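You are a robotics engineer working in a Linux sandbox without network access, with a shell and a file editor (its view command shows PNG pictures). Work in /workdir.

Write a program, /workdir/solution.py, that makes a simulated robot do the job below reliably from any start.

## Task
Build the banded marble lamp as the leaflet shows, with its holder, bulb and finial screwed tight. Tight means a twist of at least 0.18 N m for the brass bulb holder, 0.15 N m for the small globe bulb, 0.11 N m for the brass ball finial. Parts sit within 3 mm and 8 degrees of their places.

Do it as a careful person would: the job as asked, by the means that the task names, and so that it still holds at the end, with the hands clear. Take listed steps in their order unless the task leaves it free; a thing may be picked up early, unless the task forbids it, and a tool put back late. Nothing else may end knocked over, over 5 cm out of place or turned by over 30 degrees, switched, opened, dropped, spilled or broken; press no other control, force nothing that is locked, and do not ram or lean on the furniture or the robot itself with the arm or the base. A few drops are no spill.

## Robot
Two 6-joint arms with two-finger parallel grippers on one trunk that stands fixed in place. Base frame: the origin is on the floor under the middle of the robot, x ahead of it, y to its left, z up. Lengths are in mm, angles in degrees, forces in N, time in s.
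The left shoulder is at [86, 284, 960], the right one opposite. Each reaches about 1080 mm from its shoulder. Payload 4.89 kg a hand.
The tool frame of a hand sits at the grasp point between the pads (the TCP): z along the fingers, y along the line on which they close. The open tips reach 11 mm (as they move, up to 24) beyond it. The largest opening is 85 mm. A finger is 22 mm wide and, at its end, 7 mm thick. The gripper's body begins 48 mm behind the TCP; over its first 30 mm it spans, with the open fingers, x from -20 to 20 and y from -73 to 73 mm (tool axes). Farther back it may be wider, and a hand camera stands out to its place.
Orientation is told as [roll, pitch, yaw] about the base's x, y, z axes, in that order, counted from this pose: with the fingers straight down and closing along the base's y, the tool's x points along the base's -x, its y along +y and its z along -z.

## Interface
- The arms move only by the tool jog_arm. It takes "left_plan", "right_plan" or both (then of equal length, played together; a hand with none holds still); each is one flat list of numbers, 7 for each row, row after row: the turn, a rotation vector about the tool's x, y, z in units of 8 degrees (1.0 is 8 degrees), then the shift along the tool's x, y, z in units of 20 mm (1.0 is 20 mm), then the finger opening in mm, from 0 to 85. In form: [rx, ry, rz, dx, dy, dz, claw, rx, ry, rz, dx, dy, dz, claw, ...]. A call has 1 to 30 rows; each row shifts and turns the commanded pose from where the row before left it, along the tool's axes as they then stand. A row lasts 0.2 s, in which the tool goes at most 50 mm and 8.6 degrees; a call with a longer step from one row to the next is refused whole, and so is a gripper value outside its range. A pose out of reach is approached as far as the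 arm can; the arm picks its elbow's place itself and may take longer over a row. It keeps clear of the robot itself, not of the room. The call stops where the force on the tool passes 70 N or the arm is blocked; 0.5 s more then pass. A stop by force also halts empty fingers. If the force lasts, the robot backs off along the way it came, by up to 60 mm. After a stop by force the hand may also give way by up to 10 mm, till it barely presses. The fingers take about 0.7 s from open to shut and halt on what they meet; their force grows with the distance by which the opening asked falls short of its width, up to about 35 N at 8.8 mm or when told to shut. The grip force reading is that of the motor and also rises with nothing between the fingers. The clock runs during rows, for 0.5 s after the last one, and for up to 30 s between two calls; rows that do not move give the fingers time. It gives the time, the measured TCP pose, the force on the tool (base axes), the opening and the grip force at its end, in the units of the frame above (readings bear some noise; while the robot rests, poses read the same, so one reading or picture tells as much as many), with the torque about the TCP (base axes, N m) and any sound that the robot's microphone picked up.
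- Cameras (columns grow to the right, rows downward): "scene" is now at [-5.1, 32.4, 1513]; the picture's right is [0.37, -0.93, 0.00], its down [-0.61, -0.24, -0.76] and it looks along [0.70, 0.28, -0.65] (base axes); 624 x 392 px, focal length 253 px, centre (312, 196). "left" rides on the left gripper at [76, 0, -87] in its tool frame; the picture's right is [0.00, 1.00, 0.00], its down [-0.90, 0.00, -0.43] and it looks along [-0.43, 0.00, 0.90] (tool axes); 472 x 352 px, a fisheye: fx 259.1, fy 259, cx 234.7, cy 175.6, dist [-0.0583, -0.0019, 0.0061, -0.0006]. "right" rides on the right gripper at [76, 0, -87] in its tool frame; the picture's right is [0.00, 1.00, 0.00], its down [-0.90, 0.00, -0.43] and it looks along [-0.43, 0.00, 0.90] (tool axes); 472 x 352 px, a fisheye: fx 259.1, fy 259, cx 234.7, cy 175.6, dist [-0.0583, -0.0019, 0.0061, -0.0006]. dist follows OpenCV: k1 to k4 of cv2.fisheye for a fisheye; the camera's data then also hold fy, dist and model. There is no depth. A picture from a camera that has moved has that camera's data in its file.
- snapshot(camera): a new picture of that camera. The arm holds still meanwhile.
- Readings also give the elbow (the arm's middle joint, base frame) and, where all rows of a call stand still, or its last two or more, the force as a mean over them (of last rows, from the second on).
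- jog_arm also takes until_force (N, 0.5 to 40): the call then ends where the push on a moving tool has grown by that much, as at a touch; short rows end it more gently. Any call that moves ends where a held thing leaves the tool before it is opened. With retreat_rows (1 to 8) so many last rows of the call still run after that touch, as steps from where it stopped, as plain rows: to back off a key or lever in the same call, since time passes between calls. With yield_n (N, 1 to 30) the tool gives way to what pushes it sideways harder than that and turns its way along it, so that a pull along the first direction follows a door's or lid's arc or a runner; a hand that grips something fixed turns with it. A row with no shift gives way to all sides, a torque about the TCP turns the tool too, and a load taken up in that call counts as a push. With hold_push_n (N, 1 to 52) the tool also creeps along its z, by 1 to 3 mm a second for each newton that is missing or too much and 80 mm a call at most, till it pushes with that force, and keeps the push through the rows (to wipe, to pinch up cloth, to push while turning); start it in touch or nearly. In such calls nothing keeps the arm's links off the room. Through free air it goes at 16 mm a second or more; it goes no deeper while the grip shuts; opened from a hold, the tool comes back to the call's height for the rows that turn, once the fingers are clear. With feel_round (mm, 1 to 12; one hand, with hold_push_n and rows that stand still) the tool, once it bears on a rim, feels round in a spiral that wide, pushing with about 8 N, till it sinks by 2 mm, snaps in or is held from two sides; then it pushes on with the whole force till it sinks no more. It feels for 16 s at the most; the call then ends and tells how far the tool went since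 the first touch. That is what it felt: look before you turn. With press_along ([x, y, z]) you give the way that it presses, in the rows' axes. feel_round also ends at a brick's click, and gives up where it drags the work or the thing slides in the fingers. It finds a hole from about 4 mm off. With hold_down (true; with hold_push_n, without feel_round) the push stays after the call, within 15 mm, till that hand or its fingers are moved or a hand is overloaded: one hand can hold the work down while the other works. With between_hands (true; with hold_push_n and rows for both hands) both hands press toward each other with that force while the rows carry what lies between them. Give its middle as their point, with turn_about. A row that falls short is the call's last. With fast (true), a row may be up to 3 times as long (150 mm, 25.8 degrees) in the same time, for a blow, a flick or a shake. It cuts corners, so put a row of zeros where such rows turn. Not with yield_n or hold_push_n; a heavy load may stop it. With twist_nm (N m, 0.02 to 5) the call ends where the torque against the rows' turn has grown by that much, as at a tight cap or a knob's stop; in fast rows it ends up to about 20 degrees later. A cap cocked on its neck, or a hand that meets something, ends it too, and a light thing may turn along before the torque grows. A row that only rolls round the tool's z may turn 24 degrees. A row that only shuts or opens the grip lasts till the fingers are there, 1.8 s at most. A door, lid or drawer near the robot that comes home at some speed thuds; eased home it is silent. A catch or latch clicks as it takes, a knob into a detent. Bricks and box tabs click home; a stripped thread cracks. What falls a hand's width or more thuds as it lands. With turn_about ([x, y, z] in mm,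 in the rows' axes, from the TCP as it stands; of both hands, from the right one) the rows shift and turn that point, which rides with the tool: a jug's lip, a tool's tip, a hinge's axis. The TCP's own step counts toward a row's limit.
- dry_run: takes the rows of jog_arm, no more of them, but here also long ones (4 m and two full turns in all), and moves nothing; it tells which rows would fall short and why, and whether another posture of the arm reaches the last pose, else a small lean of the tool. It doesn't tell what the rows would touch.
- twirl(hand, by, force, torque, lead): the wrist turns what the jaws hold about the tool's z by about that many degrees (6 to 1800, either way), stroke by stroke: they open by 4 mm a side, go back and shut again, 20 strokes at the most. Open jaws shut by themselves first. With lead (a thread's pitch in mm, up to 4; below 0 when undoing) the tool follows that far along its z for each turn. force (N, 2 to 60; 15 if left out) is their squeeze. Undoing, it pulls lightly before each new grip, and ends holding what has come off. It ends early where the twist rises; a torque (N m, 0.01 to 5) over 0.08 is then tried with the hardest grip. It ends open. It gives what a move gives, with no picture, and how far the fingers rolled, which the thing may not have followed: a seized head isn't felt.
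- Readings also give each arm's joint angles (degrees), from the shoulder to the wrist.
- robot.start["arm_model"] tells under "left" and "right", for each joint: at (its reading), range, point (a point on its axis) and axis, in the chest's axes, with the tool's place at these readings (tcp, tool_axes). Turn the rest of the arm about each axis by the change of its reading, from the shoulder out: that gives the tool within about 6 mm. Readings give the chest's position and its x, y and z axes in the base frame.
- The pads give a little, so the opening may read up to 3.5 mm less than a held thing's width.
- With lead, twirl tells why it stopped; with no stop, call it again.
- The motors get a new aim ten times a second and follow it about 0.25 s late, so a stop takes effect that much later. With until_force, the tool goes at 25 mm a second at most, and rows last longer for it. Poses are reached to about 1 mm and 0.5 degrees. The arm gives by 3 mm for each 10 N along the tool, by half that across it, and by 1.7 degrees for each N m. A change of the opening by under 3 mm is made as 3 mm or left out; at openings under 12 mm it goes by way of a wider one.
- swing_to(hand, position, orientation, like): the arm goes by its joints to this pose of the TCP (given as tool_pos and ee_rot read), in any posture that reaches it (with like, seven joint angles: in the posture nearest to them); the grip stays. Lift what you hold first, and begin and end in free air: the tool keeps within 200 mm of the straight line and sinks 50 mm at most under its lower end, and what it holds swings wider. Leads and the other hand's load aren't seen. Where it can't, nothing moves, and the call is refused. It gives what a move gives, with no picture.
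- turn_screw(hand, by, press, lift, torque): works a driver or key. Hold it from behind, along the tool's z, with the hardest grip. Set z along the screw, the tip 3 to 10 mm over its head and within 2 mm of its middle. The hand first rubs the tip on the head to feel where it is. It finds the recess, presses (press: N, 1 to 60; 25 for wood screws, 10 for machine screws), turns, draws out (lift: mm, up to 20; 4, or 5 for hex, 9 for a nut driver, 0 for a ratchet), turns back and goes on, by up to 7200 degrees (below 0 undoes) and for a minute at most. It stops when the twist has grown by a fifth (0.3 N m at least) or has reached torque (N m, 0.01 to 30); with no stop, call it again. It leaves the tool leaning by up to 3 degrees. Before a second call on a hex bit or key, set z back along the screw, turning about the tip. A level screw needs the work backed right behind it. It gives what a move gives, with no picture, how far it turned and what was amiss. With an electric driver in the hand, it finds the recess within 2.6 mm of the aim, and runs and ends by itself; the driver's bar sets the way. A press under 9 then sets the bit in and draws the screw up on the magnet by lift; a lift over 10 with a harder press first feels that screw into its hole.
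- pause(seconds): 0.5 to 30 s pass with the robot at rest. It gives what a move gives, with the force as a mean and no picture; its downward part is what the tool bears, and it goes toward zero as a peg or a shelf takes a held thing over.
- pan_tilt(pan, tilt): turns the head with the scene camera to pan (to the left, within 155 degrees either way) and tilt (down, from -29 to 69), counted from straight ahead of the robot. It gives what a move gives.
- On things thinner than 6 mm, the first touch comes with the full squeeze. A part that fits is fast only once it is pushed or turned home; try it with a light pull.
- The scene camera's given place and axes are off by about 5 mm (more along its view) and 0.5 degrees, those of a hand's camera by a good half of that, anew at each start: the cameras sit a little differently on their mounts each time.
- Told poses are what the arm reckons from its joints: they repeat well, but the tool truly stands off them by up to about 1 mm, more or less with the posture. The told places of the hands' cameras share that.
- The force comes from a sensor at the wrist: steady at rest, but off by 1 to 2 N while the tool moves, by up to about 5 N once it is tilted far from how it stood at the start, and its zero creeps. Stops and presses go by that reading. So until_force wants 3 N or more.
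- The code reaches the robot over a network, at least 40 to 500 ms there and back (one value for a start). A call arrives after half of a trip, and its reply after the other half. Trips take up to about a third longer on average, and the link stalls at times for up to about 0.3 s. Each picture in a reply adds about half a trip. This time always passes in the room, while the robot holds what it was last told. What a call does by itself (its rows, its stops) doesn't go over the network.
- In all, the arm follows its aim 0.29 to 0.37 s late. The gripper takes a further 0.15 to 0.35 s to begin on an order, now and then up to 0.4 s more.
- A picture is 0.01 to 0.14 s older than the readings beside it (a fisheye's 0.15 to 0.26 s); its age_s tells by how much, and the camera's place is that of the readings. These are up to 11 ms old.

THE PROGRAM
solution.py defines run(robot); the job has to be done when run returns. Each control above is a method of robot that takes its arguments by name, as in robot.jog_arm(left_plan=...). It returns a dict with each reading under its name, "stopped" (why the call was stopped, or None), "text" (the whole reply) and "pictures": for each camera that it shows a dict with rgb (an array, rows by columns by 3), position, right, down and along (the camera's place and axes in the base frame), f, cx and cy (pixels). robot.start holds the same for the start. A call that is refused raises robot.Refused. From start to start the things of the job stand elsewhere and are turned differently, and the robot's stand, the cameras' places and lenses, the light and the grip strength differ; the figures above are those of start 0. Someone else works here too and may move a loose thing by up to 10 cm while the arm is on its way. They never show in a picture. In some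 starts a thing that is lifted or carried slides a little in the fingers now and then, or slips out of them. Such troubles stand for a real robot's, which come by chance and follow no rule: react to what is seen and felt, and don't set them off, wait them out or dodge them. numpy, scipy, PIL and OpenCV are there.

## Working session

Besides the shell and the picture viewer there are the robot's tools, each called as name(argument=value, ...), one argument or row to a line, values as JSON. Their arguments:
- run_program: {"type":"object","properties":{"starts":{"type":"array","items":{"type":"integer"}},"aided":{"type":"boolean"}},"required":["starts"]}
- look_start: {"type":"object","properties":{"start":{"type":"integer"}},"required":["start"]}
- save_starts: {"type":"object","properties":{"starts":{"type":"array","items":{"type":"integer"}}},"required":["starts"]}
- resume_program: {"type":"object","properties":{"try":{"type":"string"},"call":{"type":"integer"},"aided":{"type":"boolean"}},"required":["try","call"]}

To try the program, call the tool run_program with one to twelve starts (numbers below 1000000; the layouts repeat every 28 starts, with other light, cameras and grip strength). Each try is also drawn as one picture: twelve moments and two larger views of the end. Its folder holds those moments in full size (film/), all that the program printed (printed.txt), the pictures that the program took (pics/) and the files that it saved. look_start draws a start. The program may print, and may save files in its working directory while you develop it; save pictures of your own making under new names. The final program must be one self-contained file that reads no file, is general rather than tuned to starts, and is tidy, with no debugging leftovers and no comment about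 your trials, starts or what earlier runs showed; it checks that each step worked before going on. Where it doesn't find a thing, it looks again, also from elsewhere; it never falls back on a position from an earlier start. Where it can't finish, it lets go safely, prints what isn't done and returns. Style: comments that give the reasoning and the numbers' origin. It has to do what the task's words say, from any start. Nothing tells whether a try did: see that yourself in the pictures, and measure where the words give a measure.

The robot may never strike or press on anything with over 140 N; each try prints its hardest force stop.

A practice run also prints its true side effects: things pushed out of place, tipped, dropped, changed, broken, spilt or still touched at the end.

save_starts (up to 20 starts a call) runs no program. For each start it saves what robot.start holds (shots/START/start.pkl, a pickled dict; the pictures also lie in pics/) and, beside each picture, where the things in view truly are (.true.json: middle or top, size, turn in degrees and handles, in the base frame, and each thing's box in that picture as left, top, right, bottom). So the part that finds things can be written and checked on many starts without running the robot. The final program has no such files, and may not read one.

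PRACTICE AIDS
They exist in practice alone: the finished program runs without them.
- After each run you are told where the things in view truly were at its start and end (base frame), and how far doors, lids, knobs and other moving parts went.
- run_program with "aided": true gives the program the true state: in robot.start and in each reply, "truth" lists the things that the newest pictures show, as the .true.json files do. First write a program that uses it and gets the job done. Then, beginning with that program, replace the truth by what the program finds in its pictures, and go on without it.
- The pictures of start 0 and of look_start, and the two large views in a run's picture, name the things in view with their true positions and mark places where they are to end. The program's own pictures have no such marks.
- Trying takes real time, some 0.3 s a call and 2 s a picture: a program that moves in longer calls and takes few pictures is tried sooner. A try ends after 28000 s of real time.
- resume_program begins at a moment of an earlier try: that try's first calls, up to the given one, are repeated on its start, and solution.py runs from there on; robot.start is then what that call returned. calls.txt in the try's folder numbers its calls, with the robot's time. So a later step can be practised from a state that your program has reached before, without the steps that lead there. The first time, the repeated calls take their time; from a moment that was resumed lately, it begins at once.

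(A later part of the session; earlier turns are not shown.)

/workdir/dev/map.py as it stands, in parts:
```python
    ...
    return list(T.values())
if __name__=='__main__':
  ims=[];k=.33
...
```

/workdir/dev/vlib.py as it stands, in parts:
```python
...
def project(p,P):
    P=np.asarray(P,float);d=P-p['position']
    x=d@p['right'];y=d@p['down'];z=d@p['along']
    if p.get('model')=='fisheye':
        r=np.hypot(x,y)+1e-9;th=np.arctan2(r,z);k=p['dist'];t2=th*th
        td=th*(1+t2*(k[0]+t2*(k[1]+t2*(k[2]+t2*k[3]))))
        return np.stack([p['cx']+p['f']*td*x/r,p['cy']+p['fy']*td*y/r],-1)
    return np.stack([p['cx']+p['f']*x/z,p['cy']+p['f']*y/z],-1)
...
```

View /tmp/m.png

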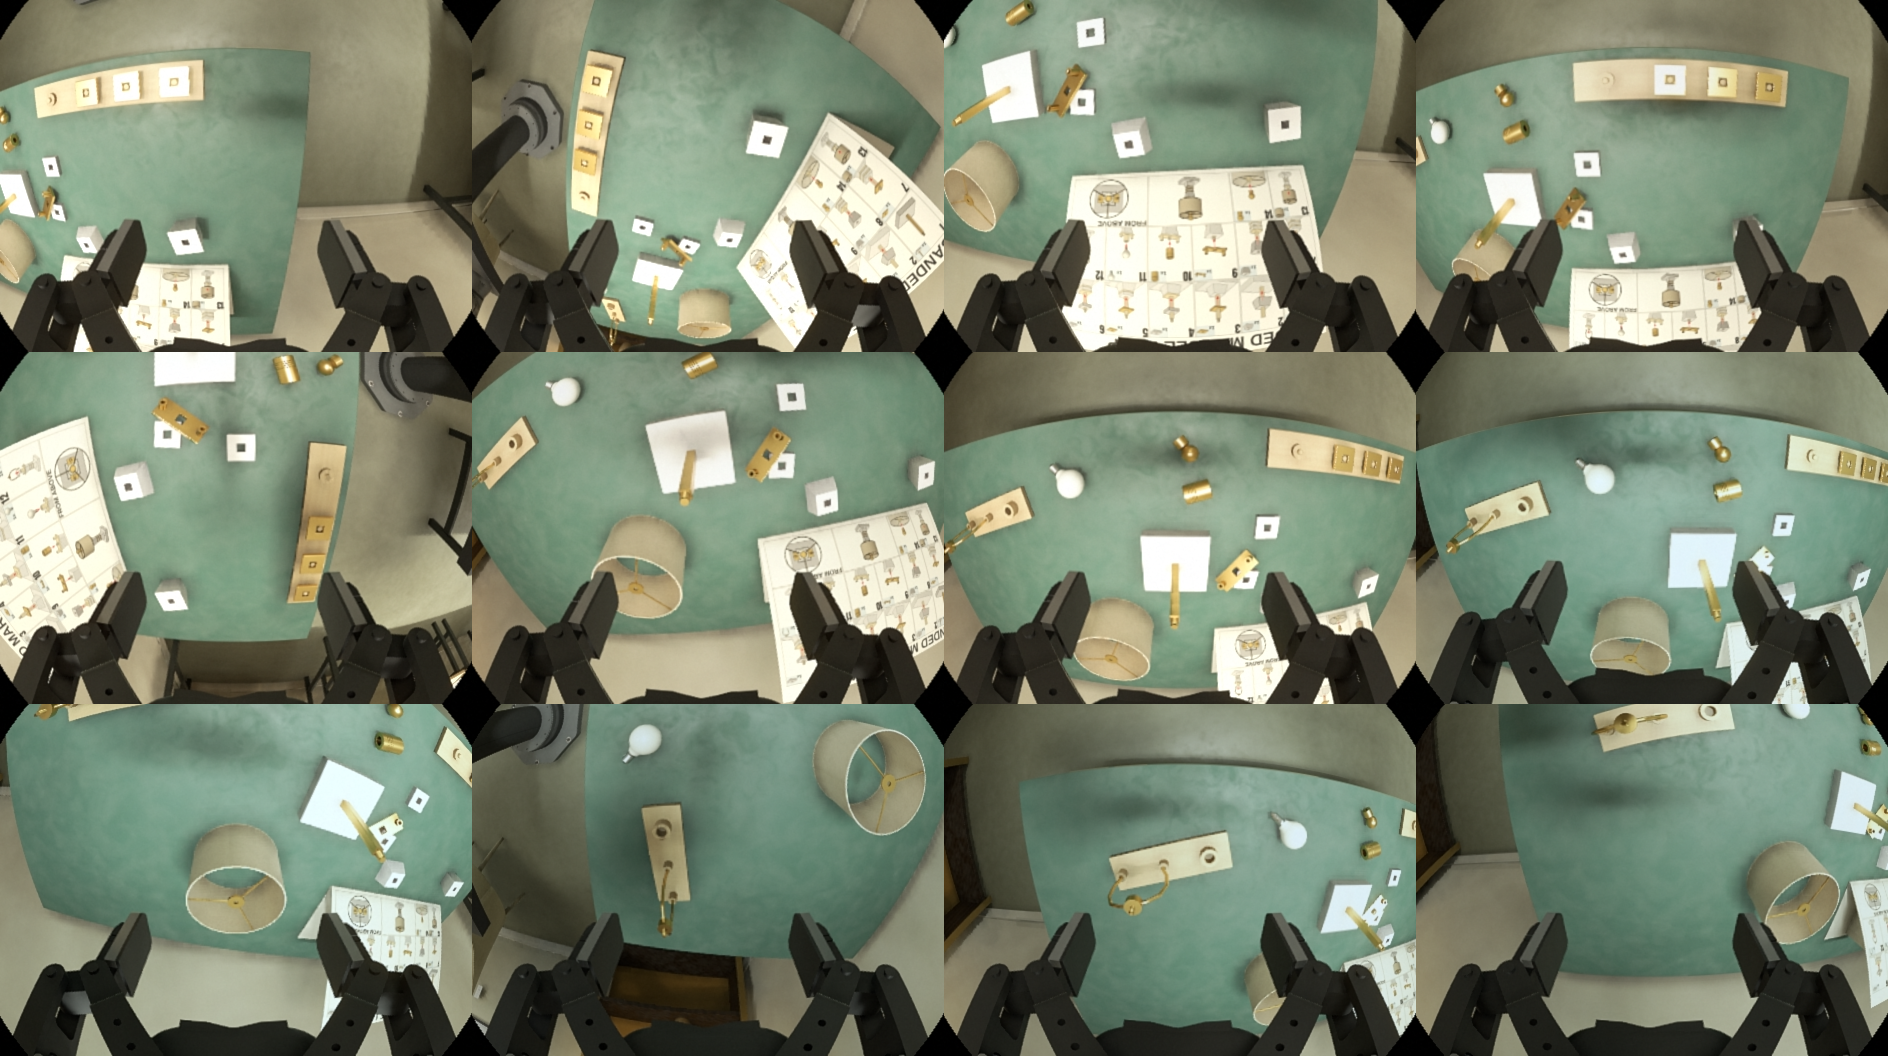

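View /tmp/m2.png

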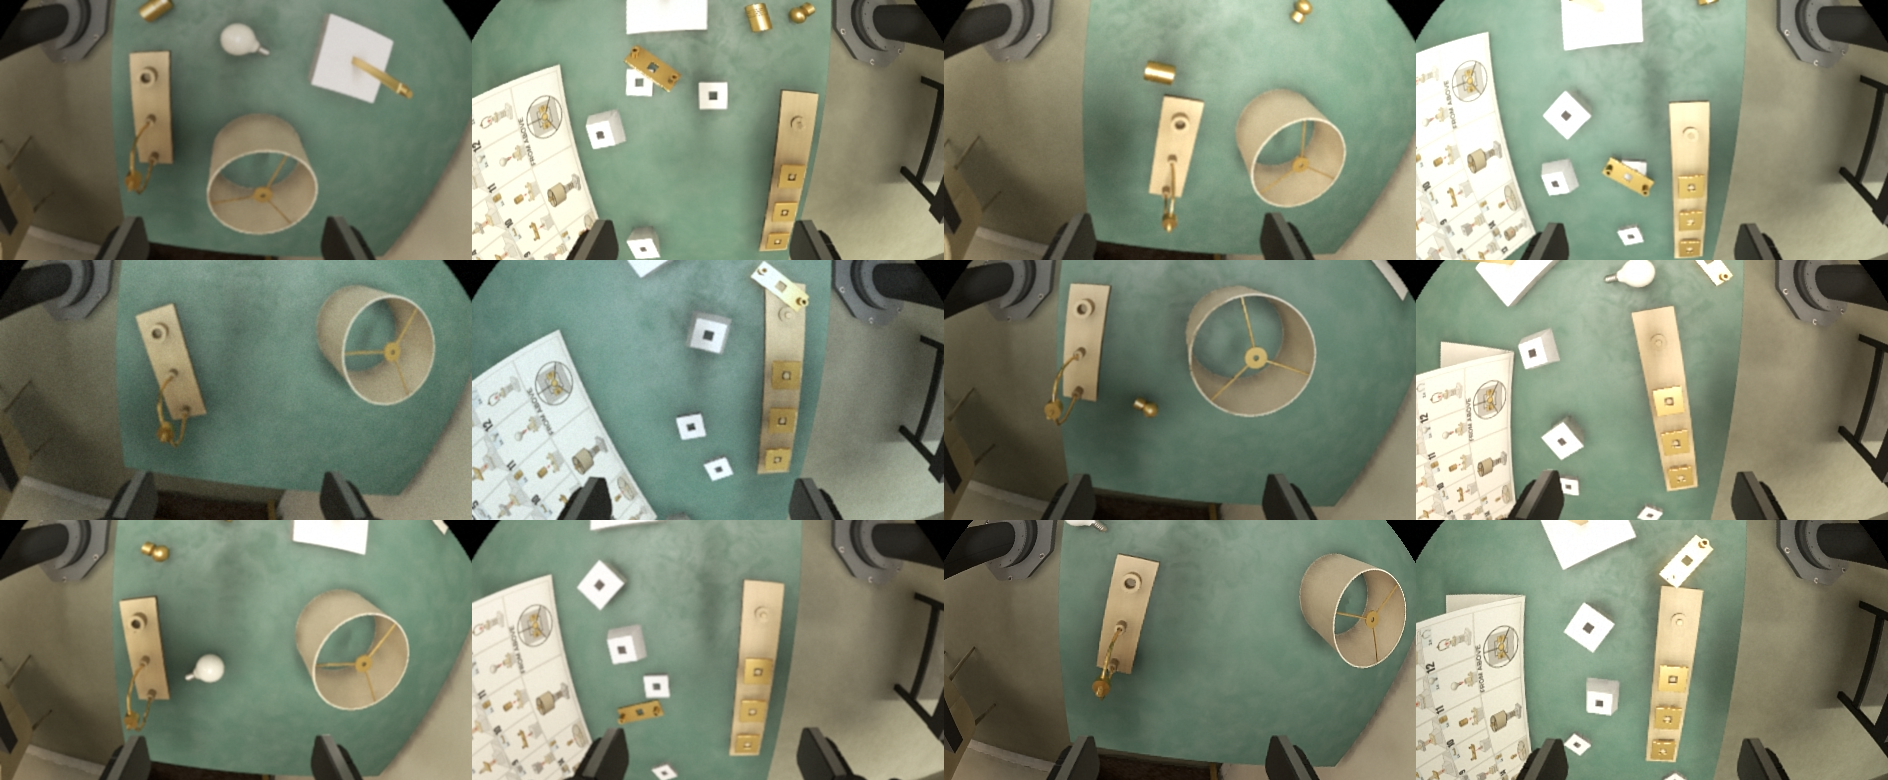

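```bash
mkdir -p /workdir/src; cd /workdir/src
cat > 10_geom.py <<'E'
import itertools

import cv2
import numpy as np
from scipy.spatial import ConvexHull
from scipy.spatial.transform import Rotation

cv2.setNumThreads(1)

# ======================================================================================
# Geometry. Lengths are in mm, angles in degrees, poses are 4 x 4 matrices.
# ======================================================================================

X, Y, UP = np.eye(3)
TABLE = 740.0  # height of the bench top above the floor


def unit(v):
    v = np.asarray(v, float)
    return v / (np.sqrt((v * v).sum(-1, keepdims=True)) + 1e-12)


def cross(a, b):
    """Cross product along the last axis, without np.cross's overhead."""
    return a[..., [1, 2, 0]] * b[..., [2, 0, 1]] - a[..., [2, 0, 1]] * b[..., [1, 2, 0]]


def turn(axis, degrees):
    return cv2.Rodrigues(np.radians(degrees) * np.asarray(axis, float))[0]


def turn_vector(R):
    return Rotation.from_matrix(R).as_rotvec(degrees=True)


def angle(a, b):
    return np.degrees(np.arccos(np.clip(unit(a) @ unit(b), -1, 1)))


def heading(degrees):
    return np.array([np.cos(np.radians(degrees)), np.sin(np.radians(degrees)), 0.0])


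def bearing(v):
    return np.degrees(np.arctan2(v[1], v[0]))


def pose(p=(0, 0, 0), R=np.eye(3)):
    T = np.eye(4)
    T[:3, :3], T[:3, 3] = R, p
    return T


def inverse(T):
    return pose(-T[:3, :3].T @ T[:3, 3], T[:3, :3].T)


def place(T, points):
    return np.asarray(points, float) @ T[:3, :3].T + T[:3, 3]


def shifted(T, by):
    return pose(T[:3, 3] + by, T[:3, :3])


def turned(T, R, about):
    """T turned by R (base axes) about a point."""
    return pose(about + R @ (T[:3, 3] - about), R @ T[:3, :3])


def align(a, b):
    """The least rotation that takes direction a to direction b."""
    return turn(unit(cross(unit(a), unit(b))), angle(a, b))


def line(a, b, spacing, ends=False):
    """Evenly spaced points on a segment, with or without its ends."""
    a, b = np.asarray(a, float), np.asarray(b, float)
    n = max(1, int(round(np.linalg.norm(b - a) / spacing)))
    t = np.linspace(0, 1, n + 1) if ends else (np.arange(n) + 0.5) / n
    return a + t[:, None] * (b - a)


def circle(n):
    a = (np.arange(n) + 0.5) * 2 * np.pi / n
    return np.column_stack([np.cos(a), np.sin(a), np.zeros(n)])


class Solid:
    """A convex body, kept as the planes that bound it."""

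    def __init__(self, corners):
        self.corners = np.asarray(corners, float)
        self.planes = np.unique(ConvexHull(self.corners).equations.round(4), axis=0)
        self.middle = (self.corners.min(0) + self.corners.max(0)) / 2
        self.radius = np.linalg.norm(self.corners - self.middle, axis=1).max()

    def distance(self, points):
        """Signed distance; a little too small beyond edges, which errs on the safe side."""
        return (points @ self.planes[:, :3].T + self.planes[:, 3]).max(-1)

    def hides(self, points, eye, grow):
        """Which of the sight lines from the points to the eye pass through the body."""
        at_point = points @ self.planes[:, :3].T + self.planes[:, 3] - grow
        at_eye = self.planes[:, :3] @ eye + self.planes[:, 3] - grow
        t = at_point / (at_point - at_eye + 1e-9)
        enter = np.where(at_point > 0, t, 0).max(1)
        leave = np.where(at_eye > 0, t, 1).min(1)
        return (enter < leave) & ~((at_point > 0) & (at_eye > 0)).any(1)


class Shape:
    """A thing as a union of convex solids, with the contours that a camera sees of it."""

    def __init__(self, spacing):
        self.spacing = spacing  # between contour samples
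        self.solids, self.opaque, self.skin = [], [], []
        self.creases, self.tubes, self.balls = [], [], []

    def solid(self, corners, skin, opaque=True):
        self.solids.append(Solid(corners))
        if opaque:
            self.opaque.append(self.solids[-1])
        self.skin.append(skin)
        return self

    def crease(self, a, b, normal, other_normal):
        tangent = unit(np.subtract(b, a))
        self.creases += [np.r_[p, tangent, normal, other_normal] for p in line(a, b, self.spacing)]

    def ring(self, radius, z, face, at=(0, 0), rim=True):
        """A circle on a face that looks up (face = 1) or down (-1); a rim is seen from the side too."""
        for d in circle(max(10, int(2 * np.pi * radius / self.spacing))):
            self.creases.append(np.r_[np.r_[at, z] + radius * d, cross(UP, d), face * UP, d if rim else face * UP])
        return self

    def block(self, low, high, z0, z1, at=(0, 0), hole=0.0):
        """A box or a tapered block: low and high are its (x, y) sizes at z0 and z1."""
        signs = np.array([[1, 1], [-1, 1], [-1, -1], [1, -1]]) / 2
        lower = np.column_stack([signs * low + at, np.full(4, z0)])
        upper = np.column_stack([signs * high + at, np.full(4, z1)])
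        sides = [unit(cross(lower[(i + 1) % 4] - lower[i], upper[i] - lower[i])) for i in range(4)]
        skin = []
        for i in range(4):
            j = (i + 1) % 4
            for a, b, n, m in ((lower[i], lower[j], -UP, sides[i]), (upper[i], upper[j], UP, sides[i]),
                               (lower[i], upper[i], sides[i], sides[i - 1])):
                self.crease(a, b, n, m)
                skin.append(line(a, b, max(8.0, self.spacing), ends=True))
            for z, face in ((z0, -UP), (z1, UP)) if hole else ():
                self.crease(np.r_[signs[i] * hole, z], np.r_[signs[j] * hole, z], face, face)
        return self.solid(np.vstack([lower, upper]), np.vstack(skin))

    def cylinder(self, radius, z0, z1, at=(0, 0), ends=(-1, 1), opaque=True, top_radius=None):
        radii = (radius, radius if top_radius is None else top_radius)
        a, b = np.r_[at, z0], np.r_[at, z1]
        for face in ends:
            self.ring(radii[face > 0], z1 if face > 0 else z0, face, at)
        if top_radius is None:
            self.tubes += [np.r_[p, UP, radius, side] for p in line(a, b, self.spacing) for side in (-1, 1)]
        rim = circle(max(8, int(radius * 0.6)))
        skin = [line(a + radii[0] * d, b + radii[1] * d, 12.0, ends=True) for d in rim]
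        return self.solid(np.vstack([a + radii[0] * circle(16), b + radii[1] * circle(16)]), np.vstack(skin), opaque)

    def wire(self, points, radius):
        for a, b in zip(np.array(points[:-1], float), np.array(points[1:], float)):
            self.tubes += [np.r_[p, unit(b - a), radius, side] for p in line(a, b, self.spacing) for side in (-1, 1)]
            section = radius * circle(6) @ align(UP, (b - a) * np.sign(b[2] - a[2] + 1e-9)).T
            self.solid(np.vstack([a + section, b + section]), line(a, b, 6.0, ends=True))
        return self

    def ball(self, radius, z):
        self.balls += [np.r_[0, 0, z, radius, d[:2]] for d in circle(int(2 * np.pi * radius / self.spacing))]
        levels = np.radians([-85, -60, -30, 0, 30, 60, 85])
        corners = np.vstack([radius * np.cos(e) * circle(12) + (z + radius * np.sin(e)) * UP for e in levels])
        return self.solid(corners, corners[::2])

    def done(self):
        self.skin = np.unique(np.vstack(self.skin).round(2), axis=0)
        self.creases = np.array(self.creases).reshape(-1, 12)
        self.tubes = np.array(self.tubes).reshape(-1, 8)
        self.balls = np.array(self.balls).reshape(-1, 6)
        self.corners = np.vstack([s.corners for s in self.solids])
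        self.middle = (self.corners.min(0) + self.corners.max(0)) / 2
        self.radius = np.linalg.norm(self.corners - self.middle, axis=1).max()
        return self

    def distance(self, points):
        return np.min([s.distance(points) for s in self.solids], axis=0)

    def contours(self, eyes, every=1):
        """Contour samples for K eye points: points, tangents (K x N x 3) and which face the eye."""
        eyes = eyes[:, None, :]
        c = self.creases[::every]
        sight = eyes - c[:, :3]
        # A face at under 6 degrees of grazing shows no edge of its own.
        least = 0.1 * np.sqrt((sight * sight).sum(-1))
        facing = [np.maximum((sight * c[:, 6:9]).sum(-1), (sight * c[:, 9:]).sum(-1)) > least]
        points, tangents = [np.broadcast_to(c[:, :3], sight.shape)], [np.broadcast_to(c[:, 3:6], sight.shape)]
        if len(self.tubes):
            t = self.tubes[::every | 1]  # an odd stride keeps both sides
            sight = eyes - t[:, :3]
            across = sight - (sight * t[:, 3:6]).sum(-1, keepdims=True) * t[:, 3:6]
            away = np.sqrt((across * across).sum(-1, keepdims=True)) + 1e-6
            s = np.minimum(t[:, 6:7] / away, 1)
            normal = (s * across + np.sqrt(1 - s * s) * t[:, 7:] * cross(t[:, 3:6], across)) / away
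            points.append(t[:, :3] + t[:, 6:7] * normal)
            tangents.append(np.broadcast_to(t[:, 3:6], sight.shape))
            facing.append(away[..., 0] > t[:, 6] + 0.15 * np.sqrt((sight * sight).sum(-1)))
        if len(self.balls):
            b = self.balls[::every]
            sight = eyes - b[:, :3]
            away = np.sqrt((sight * sight).sum(-1, keepdims=True))
            first = unit(cross(sight, np.array([0.01, 0.02, 1.0])))
            outward = b[:, 4:5] * first + b[:, 5:6] * cross(sight / away, first)
            s = np.minimum(b[:, 3:4] / away, 1)
            points.append(b[:, :3] + b[:, 3:4] * (s * sight / away + np.sqrt(1 - s * s) * outward))
            tangents.append(cross(sight / away, outward))
            facing.append(np.ones(sight.shape[:2], bool))
        return np.concatenate(points, 1), np.concatenate(tangents, 1), np.concatenate(facing, 1)


E
cat > 20_parts.py <<'E'
# ======================================================================================
# The kit. Sizes are measured on the parts; each frame has z up as the part is fitted
# and its origin in the middle of its underside.
# ======================================================================================

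HOLE = 13.0  # the square hole in the blocks, bands and saddle
SLAB, SHOULDER, ROD_TOP = 22.0, 150.0, 163.0  # the foot: top of its slab, square rod, threaded tip
SLEEVE_X, SADDLE_PLATE, SLEEVE_TOP = 35.0, 6.0, 24.0
HARP_WIRE = [(35, 0), (35, 18), (42, 48), (42, 74), (35, 96), (21, 107), (8, 110)]
HARP_HUB, HARP_TOP = (103.0, 115.0), 130.0
SHADE_RADIUS, SHADE_HEIGHT, WASHER = 75.0, 108.0, (99.0, 102.0)
BOARD, PEG_SEAT, PEG_X = 12.0, 18.0, (-125.0, -50.0, 25.0, 100.0)
CUP_X, SOCKET_X = -60.0, 45.0


def make_shapes():
    saddle = Shape(3).block((82, 32), (82, 32), 0, SADDLE_PLATE, hole=HOLE)
    harp = Shape(3).cylinder(11, *HARP_HUB).cylinder(3, HARP_HUB[1], HARP_TOP, ends=(1,))
    stand = Shape(7).block((190, 60), (190, 60), 0, BOARD).cylinder(13, BOARD, 26, (CUP_X, 0), ends=(1,))
    for side in (-1, 1):
        saddle.cylinder(6, SADDLE_PLATE, SLEEVE_TOP, (side * SLEEVE_X, 0), ends=(1,))
        harp.wire([(side * x, 0, z) for x, z in HARP_WIRE], 2.0)
        stand.cylinder(7, BOARD, 30, (SOCKET_X + side * SLEEVE_X, 0), ends=(1,))
    shade = Shape(6).cylinder(SHADE_RADIUS, 0, SHADE_HEIGHT, opaque=False).cylinder(13, *WASHER, ends=(1,))
    for k in range(3):
        shade.wire([r * heading(120 * k) + 100.5 * UP for r in (14, 72)], 1.5)
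    foot = Shape(4).block((110, 110), (110, 110), 0, SLAB).block((12, 12), (12, 12), SLAB, SHOULDER)
    shapes = {
        'foot': foot.cylinder(5, SHOULDER, ROD_TOP, ends=(1,)),
        'short block': Shape(3).block((56, 56), (40, 40), 0, 32, hole=HOLE),
        'band': Shape(3).block((43, 43), (43, 43), 0, 6, hole=HOLE),
        'thin block': Shape(3).block((40, 40), (40, 40), 0, 12, hole=HOLE),
        'tall block': Shape(3).block((40, 40), (52, 52), 0, 44, hole=HOLE),
        'saddle': saddle,
        'holder': Shape(2.5).cylinder(15, 0, 40),
        'bulb': Shape(2.5).cylinder(7, 0, 16, ends=(-1,)).cylinder(7, 16, 32, ends=(), top_radius=12).ball(22.5, 49.5),
        'finial': Shape(2).cylinder(10, 0, 14, ends=(-1,)).ball(13.5, 26.5),
        'harp': harp,
        'shade': shade,
        'peg board': Shape(8).block((330, 60), (330, 60), 0, BOARD),
        'stand': stand.ring(8, 26, 1, (CUP_X, 0), rim=False),
    }
    return {name: shape.done() for name, shape in shapes.items()}


SHAPES = make_shapes()


class Thing:
    def __init__(self, kind, T):
        self.kind, self.T, self.shape = kind, T, SHAPES[kind]

    @property
    def middle(self):
        return place(self.T, self.shape.middle)


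E
cat > 30_cam.py <<'E'
# ======================================================================================
# The gripper's shape, for sight lines and for clearance. It is a parallel linkage, so
# the fingertips advance as it shuts.
# ======================================================================================

PAD_HALF, PAD_LENGTH = 11.0, 37.5
CAMERA = np.array([76.0, 0.0, -87.0])


def fingertip(opening):
    """How far the tips reach beyond the TCP (measured by touching the bench)."""
    return float(np.interp(opening, [0, 12, 30, 43, 56, 70, 85], [24.4, 24.5, 23.8, 22.6, 20.1, 16.5, 11.3]))


def slab(half_x, outline):
    """Corners of a (y, z) outline drawn out along the tool's x."""
    return np.array([(x, y, z) for x in (-half_x, half_x) for y, z in outline], float)


def finger_parts(opening):
    """Corners of each finger's pad, knuckle and links."""
    w, tip = opening / 2, fingertip(opening)
    root = tip - PAD_LENGTH
    elbow = np.interp(opening, [0, 43, 85], [58, 68, 70]), np.interp(opening, [0, 43, 85], [-66, -78, -92])
    parts = []
    for s in (-1, 1):
        parts.append(slab(PAD_HALF, [(s * w, tip), (s * (w + 7.5), tip), (s * (w + 7.5), root), (s * w, root)]))
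        parts.append(slab(8.0, [(s * (w + 7), tip - 7), (s * (w + 12), tip - 9), (s * (w + 14), root), (s * (w + 7), root)]))
        parts.append(slab(14.0, [(s * (w + 2), root - 1), (s * (w + 32), root - 2), (s * elbow[0], elbow[1]), (s * 25, -92)]))
        parts.append(slab(19.5, [(s * (w + 1), root - 9), (s * (w + 13), root - 1), (s * (w + 19), root - 9), (s * 20, -84), (s * 6, -84)]))
    return parts


PALM = slab(20.0, [(-26, -48), (26, -48), (42, -80), (42, -102), (-42, -102), (-42, -80)])


# ======================================================================================
# Pictures from the hand cameras
# ======================================================================================

class View:
    """One picture, with the tool's pose and opening when it was taken."""

    def __init__(self, picture, side, tool, opening, mount):
        self.side, self.tool, self.opening = side, tool, opening
        self.mount = mount  # shared by all views of this camera, and refined in place
        self.told = pose(picture['position'], np.column_stack([picture[k] for k in ('right', 'down', 'along')]))
        self.focal = np.array([picture['f'], picture['fy']])
        self.centre = np.array([picture['cx'], picture['cy']])
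        self.dist = np.asarray(picture['dist'])
        self.rgb = picture['rgb']
        self.size = np.array(self.rgb.shape[1::-1])
        # Brightness and two colour differences. Colour counts more, because it marks the
        # parts' outlines on the green bench while shadows and highlights change brightness.
        mix = np.array([[0.3, 0.4, 0.3], [2.0, -2.0, 0.0], [0.0, 0.9, -0.9]], np.float32)
        self.image = cv2.GaussianBlur(self.rgb.astype(np.float32) @ mix.T, (0, 0), 0.7)
        self.hand = [Solid(corners) for corners in finger_parts(opening) + [PALM]]

    @property
    def T(self):
        return self.told @ self.mount

    def project(self, points, T=None):
        """Pixels of base-frame points, by OpenCV's fisheye model."""
        T = self.T if T is None else T
        p = (points - T[:3, 3]) @ T[:3, :3]
        off = np.sqrt(p[..., 0] ** 2 + p[..., 1] ** 2) + 1e-9
        theta = np.minimum(np.arctan2(off, p[..., 2]), 1.5)
        k, t2 = self.dist, theta * theta
        scale = theta * (1 + t2 * (k[0] + t2 * (k[1] + t2 * (k[2] + t2 * k[3])))) / off
        return p[..., :2] * scale[..., None] * self.focal + self.centre

    def within(self, pixels, border=3):
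        """Inside the frame and inside the lens's image circle (265 px)."""
        radius = np.sqrt(((pixels - self.centre) ** 2).sum(-1))
        return (pixels > border).all(-1) & (pixels < self.size - 1 - border).all(-1) & (radius < 262 - border)

    def sample(self, image, pixels):
        flat = pixels.reshape(len(pixels), -1, 2).astype(np.float32)
        values = cv2.remap(image, flat, None, cv2.INTER_LINEAR, borderMode=cv2.BORDER_REPLICATE)
        return values.reshape(pixels.shape[:-1] + image.shape[2:])

    def behind_hand(self, points, grow):
        to_tool = inverse(self.tool)
        points, eye = place(to_tool, points), place(to_tool, self.T[:3, 3])
        return np.any([solid.hides(points, eye, grow) for solid in self.hand], axis=0)

    def behind(self, points, things):
        eye, hidden = self.T[:3, 3], np.zeros(len(points), bool)
        rays = unit(points - eye)
        for thing in things:
            to_it = thing.middle - eye
            near = np.flatnonzero(rays @ to_it > np.sqrt(max(to_it @ to_it - thing.shape.radius ** 2, 0)))
            if len(near):
                local = inverse(thing.T)
                for solid in thing.shape.solids:
                    hidden[near] |= solid.hides(place(local, points[near]), place(local, eye), 1.0)
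        return hidden

    def contour(self, thing, others=()):
        """The thing's visible contour: base-frame points and their tangents."""
        eye = place(inverse(thing.T), self.T[:3, 3])
        points, tangents, keep = (a[0] for a in thing.shape.contours(eye[None]))
        points, tangents = points[keep], tangents[keep]
        keep = self.within(self.project(place(thing.T, points)))
        points, tangents = points[keep], tangents[keep]
        keep = np.ones(len(points), bool)
        if len(thing.shape.solids) > 1:
            for solid in thing.shape.opaque:
                keep &= ~solid.hides(points, eye, -0.4)
        points, tangents = place(thing.T, points[keep]), tangents[keep] @ thing.T[:3, :3].T
        keep = ~self.behind_hand(points, 0.8) & ~self.behind(points, [t for t in others if t is not thing])
        return points[keep], tangents[keep]

    def edges(self, points, tangents, reach):
        """Look across the contour for the nearest strong edge, up to reach pixels away.

        Returns the pixels found, the contour's normals there and each edge's strength (0 to 1).
        """
        pixels = self.project(points)
        along = unit(self.project(points + 0.5 * tangents) - pixels)
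        normals = along[:, ::-1] * [1, -1]
        steps = np.arange(-np.ceil(reach) - 1.5, np.ceil(reach) + 1.6, 0.5)
        grid = (pixels[:, None, None] + steps[:, None, None] * normals[:, None, None]
                + np.array([-1.2, 0, 1.2])[:, None] * along[:, None, None])
        profile = self.sample(self.image, grid).mean(2)
        slope = np.sqrt(((profile[:, 2:] - profile[:, :-2]) ** 2).sum(-1))
        left, middle, right, steps = slope[:, :-2], slope[:, 1:-1], slope[:, 2:], steps[2:-2]
        strength = middle ** 2 / (middle ** 2 + EDGE_SLOPE ** 2)
        merit = strength * ((middle >= left) & (middle >= right)) * np.exp(-(steps / reach) ** 2)
        best = np.arange(len(points)), merit.argmax(1)
        bend = np.minimum(left[best] - 2 * middle[best] + right[best], -1e-6)
        offset = steps[best[1]] + 0.25 * np.clip((left[best] - right[best]) / bend, -1, 1)
        return pixels + offset[:, None] * normals, normals, strength[best] * (merit[best] > 0)


EDGE_SLOPE = 7.0  # grey levels per pixel that make half an edge; grain gives about 2


# ======================================================================================
# Fitting shapes to pictures
# ======================================================================================

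# How far a pose may be off, as spreads of its shift and its turn about the base axes.
RESTING = (20, 20, 0.02, 0.02, 0.02, 20)  # on a known level: only x, y and yaw are open
FREE = (20, 20, 10, 15, 15, 20)


def edge_equations(view, points, targets, normals):
    """Distances (px) from projected points to their edges, and their gradients in the base frame."""
    T = view.T
    pixels = view.project(points[:, None] + np.vstack([np.zeros(3), 0.1 * np.eye(3)]), T)
    slopes = ((pixels[:, 1:] - pixels[:, :1]) * normals[:, None]).sum(-1) / 0.1
    return ((targets - pixels[:, 0]) * normals).sum(-1), slopes


def twist_rows(points, slopes, about):
    return np.hstack([slopes, np.radians(cross(points - about, slopes))])


def fit(thing, views, others=(), spread=RESTING, reaches=(5, 3, 2, 1.2)):
    """Move the thing till its contours lie on the pictures' edges (robust Gauss-Newton)."""
    prior, moved = np.diag(1 / np.square(spread, dtype=float)), np.zeros(6)
    for reach in reaches:
        found = []
        for view in views:
            points, tangents = view.contour(thing, others)
            if len(points):
                found.append((view, place(inverse(thing.T), points), *view.edges(points, tangents, reach)))
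        for _ in range(3):
            H, g = prior.copy(), -prior @ moved
            for view, local, targets, normals, strength in found:
                points = place(thing.T, local)
                miss, slopes = edge_equations(view, points, targets, normals)
                rows = twist_rows(points, slopes, thing.middle)
                weight = strength / (1 + (2 * miss / reach) ** 2) ** 2
                H += (rows.T * weight) @ rows
                g += rows.T @ (weight * miss)
            step = np.linalg.solve(H, g)
            moved += step
            thing.T = shifted(turned(thing.T, turn(step[3:], 1), thing.middle), step[:3])
    return support(thing, views, others)


def support(thing, views, others=()):
    """The share of the visible contour that lies on an edge, and how many samples that rests on."""
    marks = [np.zeros(0)]
    for view in views:
        points, tangents = view.contour(thing, others)
        if len(points):
            targets, _, strength = view.edges(points, tangents, 1.5)
            marks.append(strength * np.exp(-0.5 * ((targets - view.project(points)) ** 2).sum(-1)))
    marks = np.concatenate(marks)
    return marks.sum() / (len(marks) + 5), len(marks)


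E
cat > ../dev/dv.py <<'E'
"""dev helpers: load src modules, load logs"""
import glob,pickle,json,time,sys
exec(''.join(open(f).read() for f in sorted(glob.glob('/workdir/src/*.py'))))
from vlib import grid,label,face,plane
np.set_printoptions(precision=2,suppress=True,linewidth=200)
KIND={'marble lamp foot':'foot','short marble block':'short block','brass band':'band','thin marble block':'thin block','tall marble block':'tall block','harp saddle':'saddle','brass lamp harp':'harp','small lampshade':'shade','brass bulb holder':'holder','small globe bulb':'bulb','brass ball finial':'finial','oak parts stand':'stand','oak peg board':'peg board'}
def truth(s):
    T={}
    for c in ('scene','left','right'):
        for t in json.load(open(f'/workdir/shots/{s%28}/pics/000_{c}.true.json'))['things']: T[(t['name'],tuple(t['centre']))]=t
    return [dict(t,kind=KIND[t['name']]) for t in T.values() if t['name'] in KIND]
def mounts(): return {'left':np.eye(4),'right':np.eye(4)}
def survey_views(s,M,run='007'):
    return [View(p,h,pose(*T),w,M[h]) for h,T,w,p in pickle.load(open(f'/workdir/runs/{run}_start{s}/log.pkl','rb'))]
def overlay(v,things,k=3,box=None,hand=False,others=None):
    im=cv2.resize(v.rgb,None,fx=k,fy=k,interpolation=cv2.INTER_CUBIC)
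    for t in things:
        P,_=v.contour(t,things if others is None else others)
        for u in v.project(P): cv2.circle(im,tuple(((u+.5)*k-.5).round().astype(int).tolist()),1 if k>3 else 0,(255,0,0),-1)
    if hand:
        for s in v.hand:
            c=s.corners; P=np.vstack([line(a,b,4,True) for a,b in itertools.combinations(c,2)])
            cv2.polylines(im,[cv2.convexHull((v.project(place(v.tool,P))*k).astype(np.int32))],True,(0,255,255))
    if box is not None:
        u=v.project(np.array(box[0],float))*k;r=int(box[1]*k)
        im=cv2.getRectSubPix(im,(2*r,2*r),(float(round(u[0]))+.5,float(round(u[1]))+.5))
    return im
E
cat > ../dev/geo1.py <<'E'
from dv import *
def lying(kind,c,az,tilt):
    R=turn(UP,az)@turn(Y,tilt);return Thing(kind,pose(np.array(c)-R@SHAPES[kind].middle,R))
M=mounts();V=survey_views(0,M)
C=[(n,t,View(p,h,pose(*T),85,M[h])) for n,h,t,p,T in pickle.load(open('/workdir/runs/005_start0/log.pkl','rb'))[6:-1]]
things=[]
for t in truth(0):
    k=t['kind'];az={'holder':39,'bulb':160,'finial':-57}.get(k,t['yaw'])
    things.append(lying(k,t['centre'],az,t['tilt']))
def bundle(things,views,M,reaches=(5,4,3,2,1.5,1.2),free=()):
    n=len(things)
    for reach in reaches:
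        F=[(i,v,place(inverse(t.T),P),*v.edges(P,Tn,reach*(1 if np.linalg.norm(v.T[:3,3]-t.middle)>220 else 1.5))) for i,t in enumerate(things) for v in views for P,Tn in [v.contour(t,things)] if len(P)]
        for _ in range(3):
            sp=np.concatenate([FREE if t.kind in free else RESTING for t in things]+[[5,5,5,1,1,1]]*2);H=np.diag(1/sp**2.);g=np.zeros(len(sp))
            for i,v,L,tg,nm,st in F:
                P=place(things[i].T,L);miss,sl=edge_equations(v,P,tg,nm);T=v.T
                rows=np.hstack([twist_rows(P,sl,things[i].middle),-twist_rows(place(inverse(T),P),sl@T[:3,:3],0)])
                w=st/(1+(2*miss/reach)**2)**2;j=n+(v.side=='right');ix=np.r_[6*i:6*i+6,6*j:6*j+6]
                H[np.ix_(ix,ix)]+=(rows.T*w)@rows;g[ix]+=rows.T@(w*miss)
            d=np.linalg.solve(H,g).reshape(-1,6)
            for t,s in zip(things,d): t.T=shifted(turned(t.T,turn(s[3:],1),t.middle),s[:3])
            for h,s in zip(('left','right'),d[n:]): M[h][:]=M[h]@pose(s[:3],turn(s[3:],1))
    for h in M: print(h,M[h][:3,3],turn_vector(M[h][:3,:3]))
if __name__=='__main__':
    t0=time.time();bundle(things,V,M,free=('bulb','finial','harp'));print(time.time()-t0)
    bundle(things,V+[c[2] for c in C],M,free=('bulb','finial','harp'))
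    for t in things: print(t.kind,t.middle,t.T[:3,2],'%.2f %d'%support(t,V,things))
    pickle.dump((M,[(t.kind,t.T) for t in things]),open('geo0.pkl','wb'))
    ims=[cv2.resize(overlay(v,things,5,(t,{'foot':110,'shade':135,'harp':100}.get(n,85 if n=='saddle' else 65))),(500,500),interpolation=cv2.INTER_AREA) for i,(n,t,v) in enumerate(C) if i in(1,2,4,5,7,9,12,13,14,17,18,19)]
    grid(ims,4)
E
cd ../dev; python3 geo1.py
```

```text
left [-2.68 -0.13 -0.32] [0.04 0.08 0.25]
right [-1.31  0.97  5.34] [0.14 0.3  0.18]
3.298693895339966
left [-2.94 -1.68 -0.37] [-0.18  0.1   0.27]
right [-0.27 -0.24  4.92] [-0.03  0.19  0.2 ]
foot [953.59   3.56 822.27] [-0.01 -0.    1.  ] 0.74 2698
short block [903.93 267.28 755.95] [-0. -0.  1.] 0.80 1392
band [655.9  520.37 761.18] [0. 0. 1.] 0.66 572
thin block [822.38 638.75 746.2 ] [-0. -0.  1.] 0.83 737
band [655.04 445.42 761.03] [0. 0. 1.] 0.70 554
thin block [741.13 194.05 745.67] [-0. -0.  1.] 0.80 1041
band [654.   370.39 760.96] [0. 0. 1.] 0.67 601
tall block [910.94 435.67 761.98] [-0. -0.  1.] 0.81 1150
saddle [769.51 358.25 751.96] [-0.  0.  1.] 0.77 1551
harp [ 680.97 -183.33  816.35] [0.01 0.03 1.  ] 0.70 976
shade [ 853.19 -195.29  794.05] [ 0.   -0.01  1.  ] 0.54 1609
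holder [670.48  26.59 754.8 ] [ 0.78  0.62 -0.  ] 0.63 471
bulb [799.25 -13.07 756.34] [-0.9   0.27  0.34] 0.70 794
finial [838.45 191.23 752.28] [ 0.53 -0.84  0.13] 0.67 840
stand [ 674.97 -136.68  754.62] [-0.  0.  1.] 0.70 932
peg board [653.38 397.41 750.56] [ 0. -0.  1.] 0.65 834
```

View /tmp/m.png

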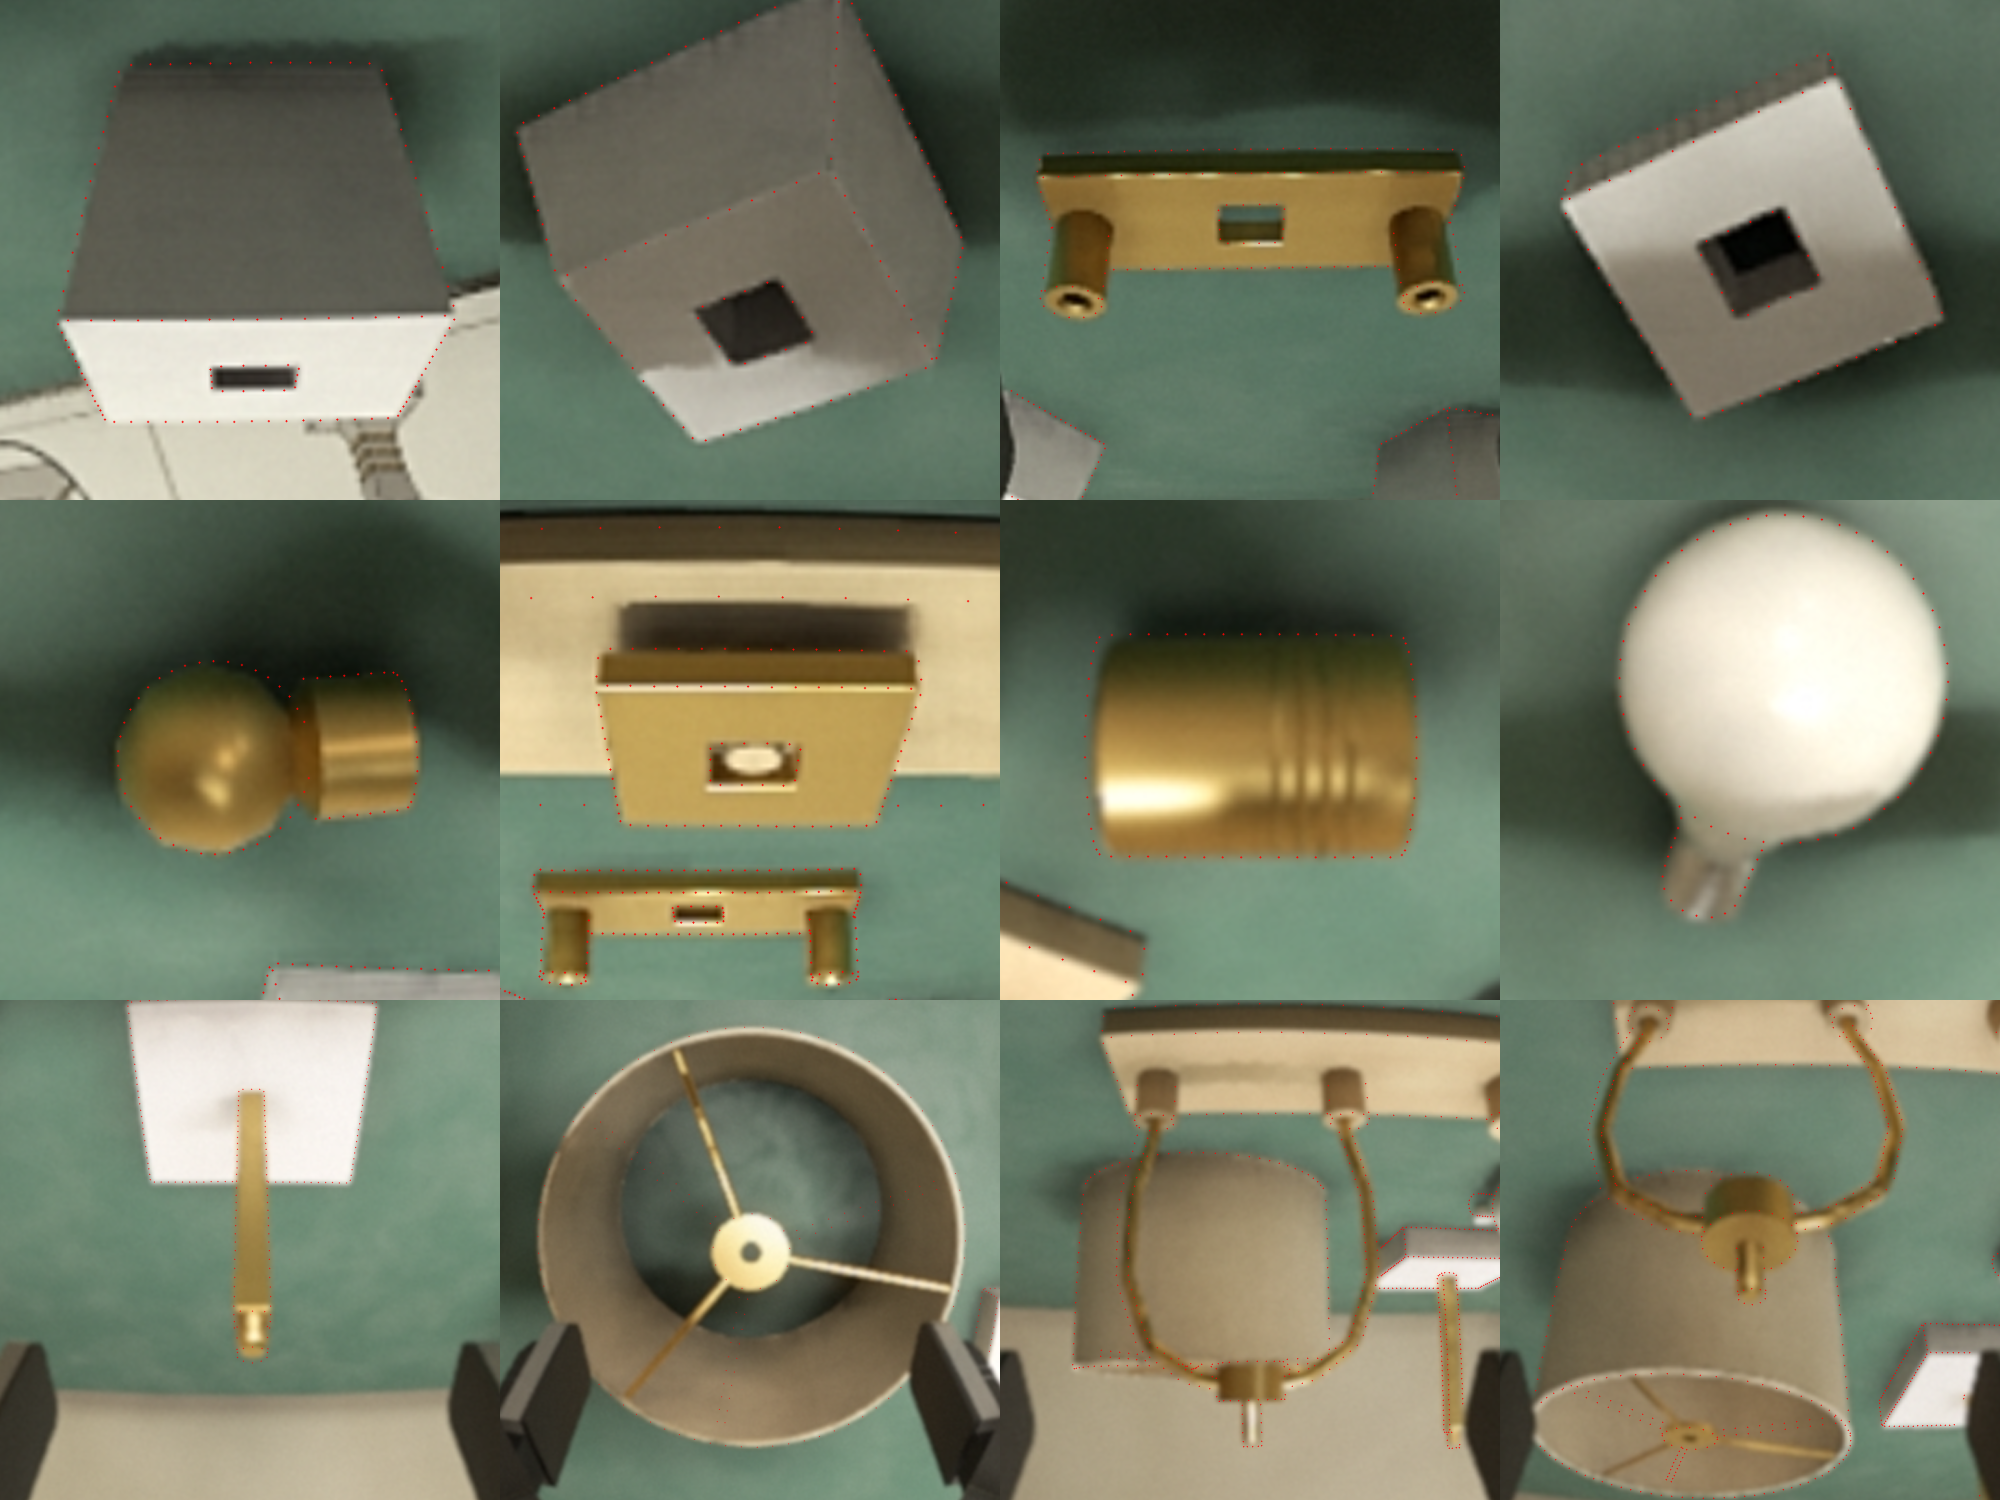

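```bash
cd /workdir/dev; cat > geo2.py <<'E'
from geo1 import *
M0,TT=pickle.load(open('geo0.pkl','rb'))
for h in M: M[h][:]=M0[h]
for t,(k,T) in zip(things,TT): t.T=T
by={t.kind:t for t in things}
def gauge(v,T,x0,x1,z0,z1,k,u=None,step=10,w=None):
    o=T[:3,3];w=T[:3,2] if w is None else w
    if u is None: u=unit(cross(o-v.T[:3,3],w))
    a=x0+(np.arange(int((x1-x0)*k))+.5)/k;b=z1-(np.arange(int((z1-z0)*k))+.5)/k
    m=v.project(o+a[None,:,None]*u+b[:,None,None]*w).astype(np.float32)
    im=cv2.remap(v.rgb,m[...,0],m[...,1],cv2.INTER_CUBIC);g=im.copy()
    for x in range(-200,200,step): cv2.line(g,(int((x-x0)*k),0),(int((x-x0)*k),2000),(255,0,255) if x==0 else (0,0,255))
    for z in range(-200,200,step): cv2.line(g,(0,int((z1-z)*k)),(2000,int((z1-z)*k)),(0,0,255));cv2.putText(im,str(z),(0,int((z1-z)*k)),0,.45,(255,255,255))
    return cv2.addWeighted(im,.75,g,.25,0)
if __name__=='__main__':
  print([(i,c[0]) for i,c in enumerate(C)])
  v=lambda i:C[i][2]
  ims=[gauge(v(18),by['harp'].T,-50,50,-15,135,5,by['harp'].T[:3,0]),
   gauge(v(14),by['foot'].T,-20,20,125,170,12,step=5),
   gauge(v(13),by['bulb'].T,-27,27,-5,77,9,step=5),
   gauge(v(7),by['finial'].T,-17,17,-3,43,14,step=5)]
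  grid(ims,4)
  ims=[overlay(c[2],[],2,hand=True)[380:] for c in (C[5],C[13])]
  L=pickle.load(open('/workdir/runs/006_start0/log.pkl','rb'))
  ims+=[overlay(View(L[i][4],'left',pose(*L[i][3]),L[i][1],M['left']),[],2,hand=True)[380:] for i in(2,3)]
  grid(ims,2,'/tmp/m2.png')
E
python3 geo2.py
```

```text
[(0, 'tall'), (1, 'tall'), (2, 'short'), (3, 'saddle'), (4, 'saddle'), (5, 'thin'), (6, 'finial'), (7, 'finial'), (8, 'band'), (9, 'band'), (10, 'peg'), (11, 'holder'), (12, 'holder'), (13, 'bulb'), (14, 'foot'), (15, 'foot'), (16, 'shade'), (17, 'shade'), (18, 'harp'), (19, 'harp')]
```

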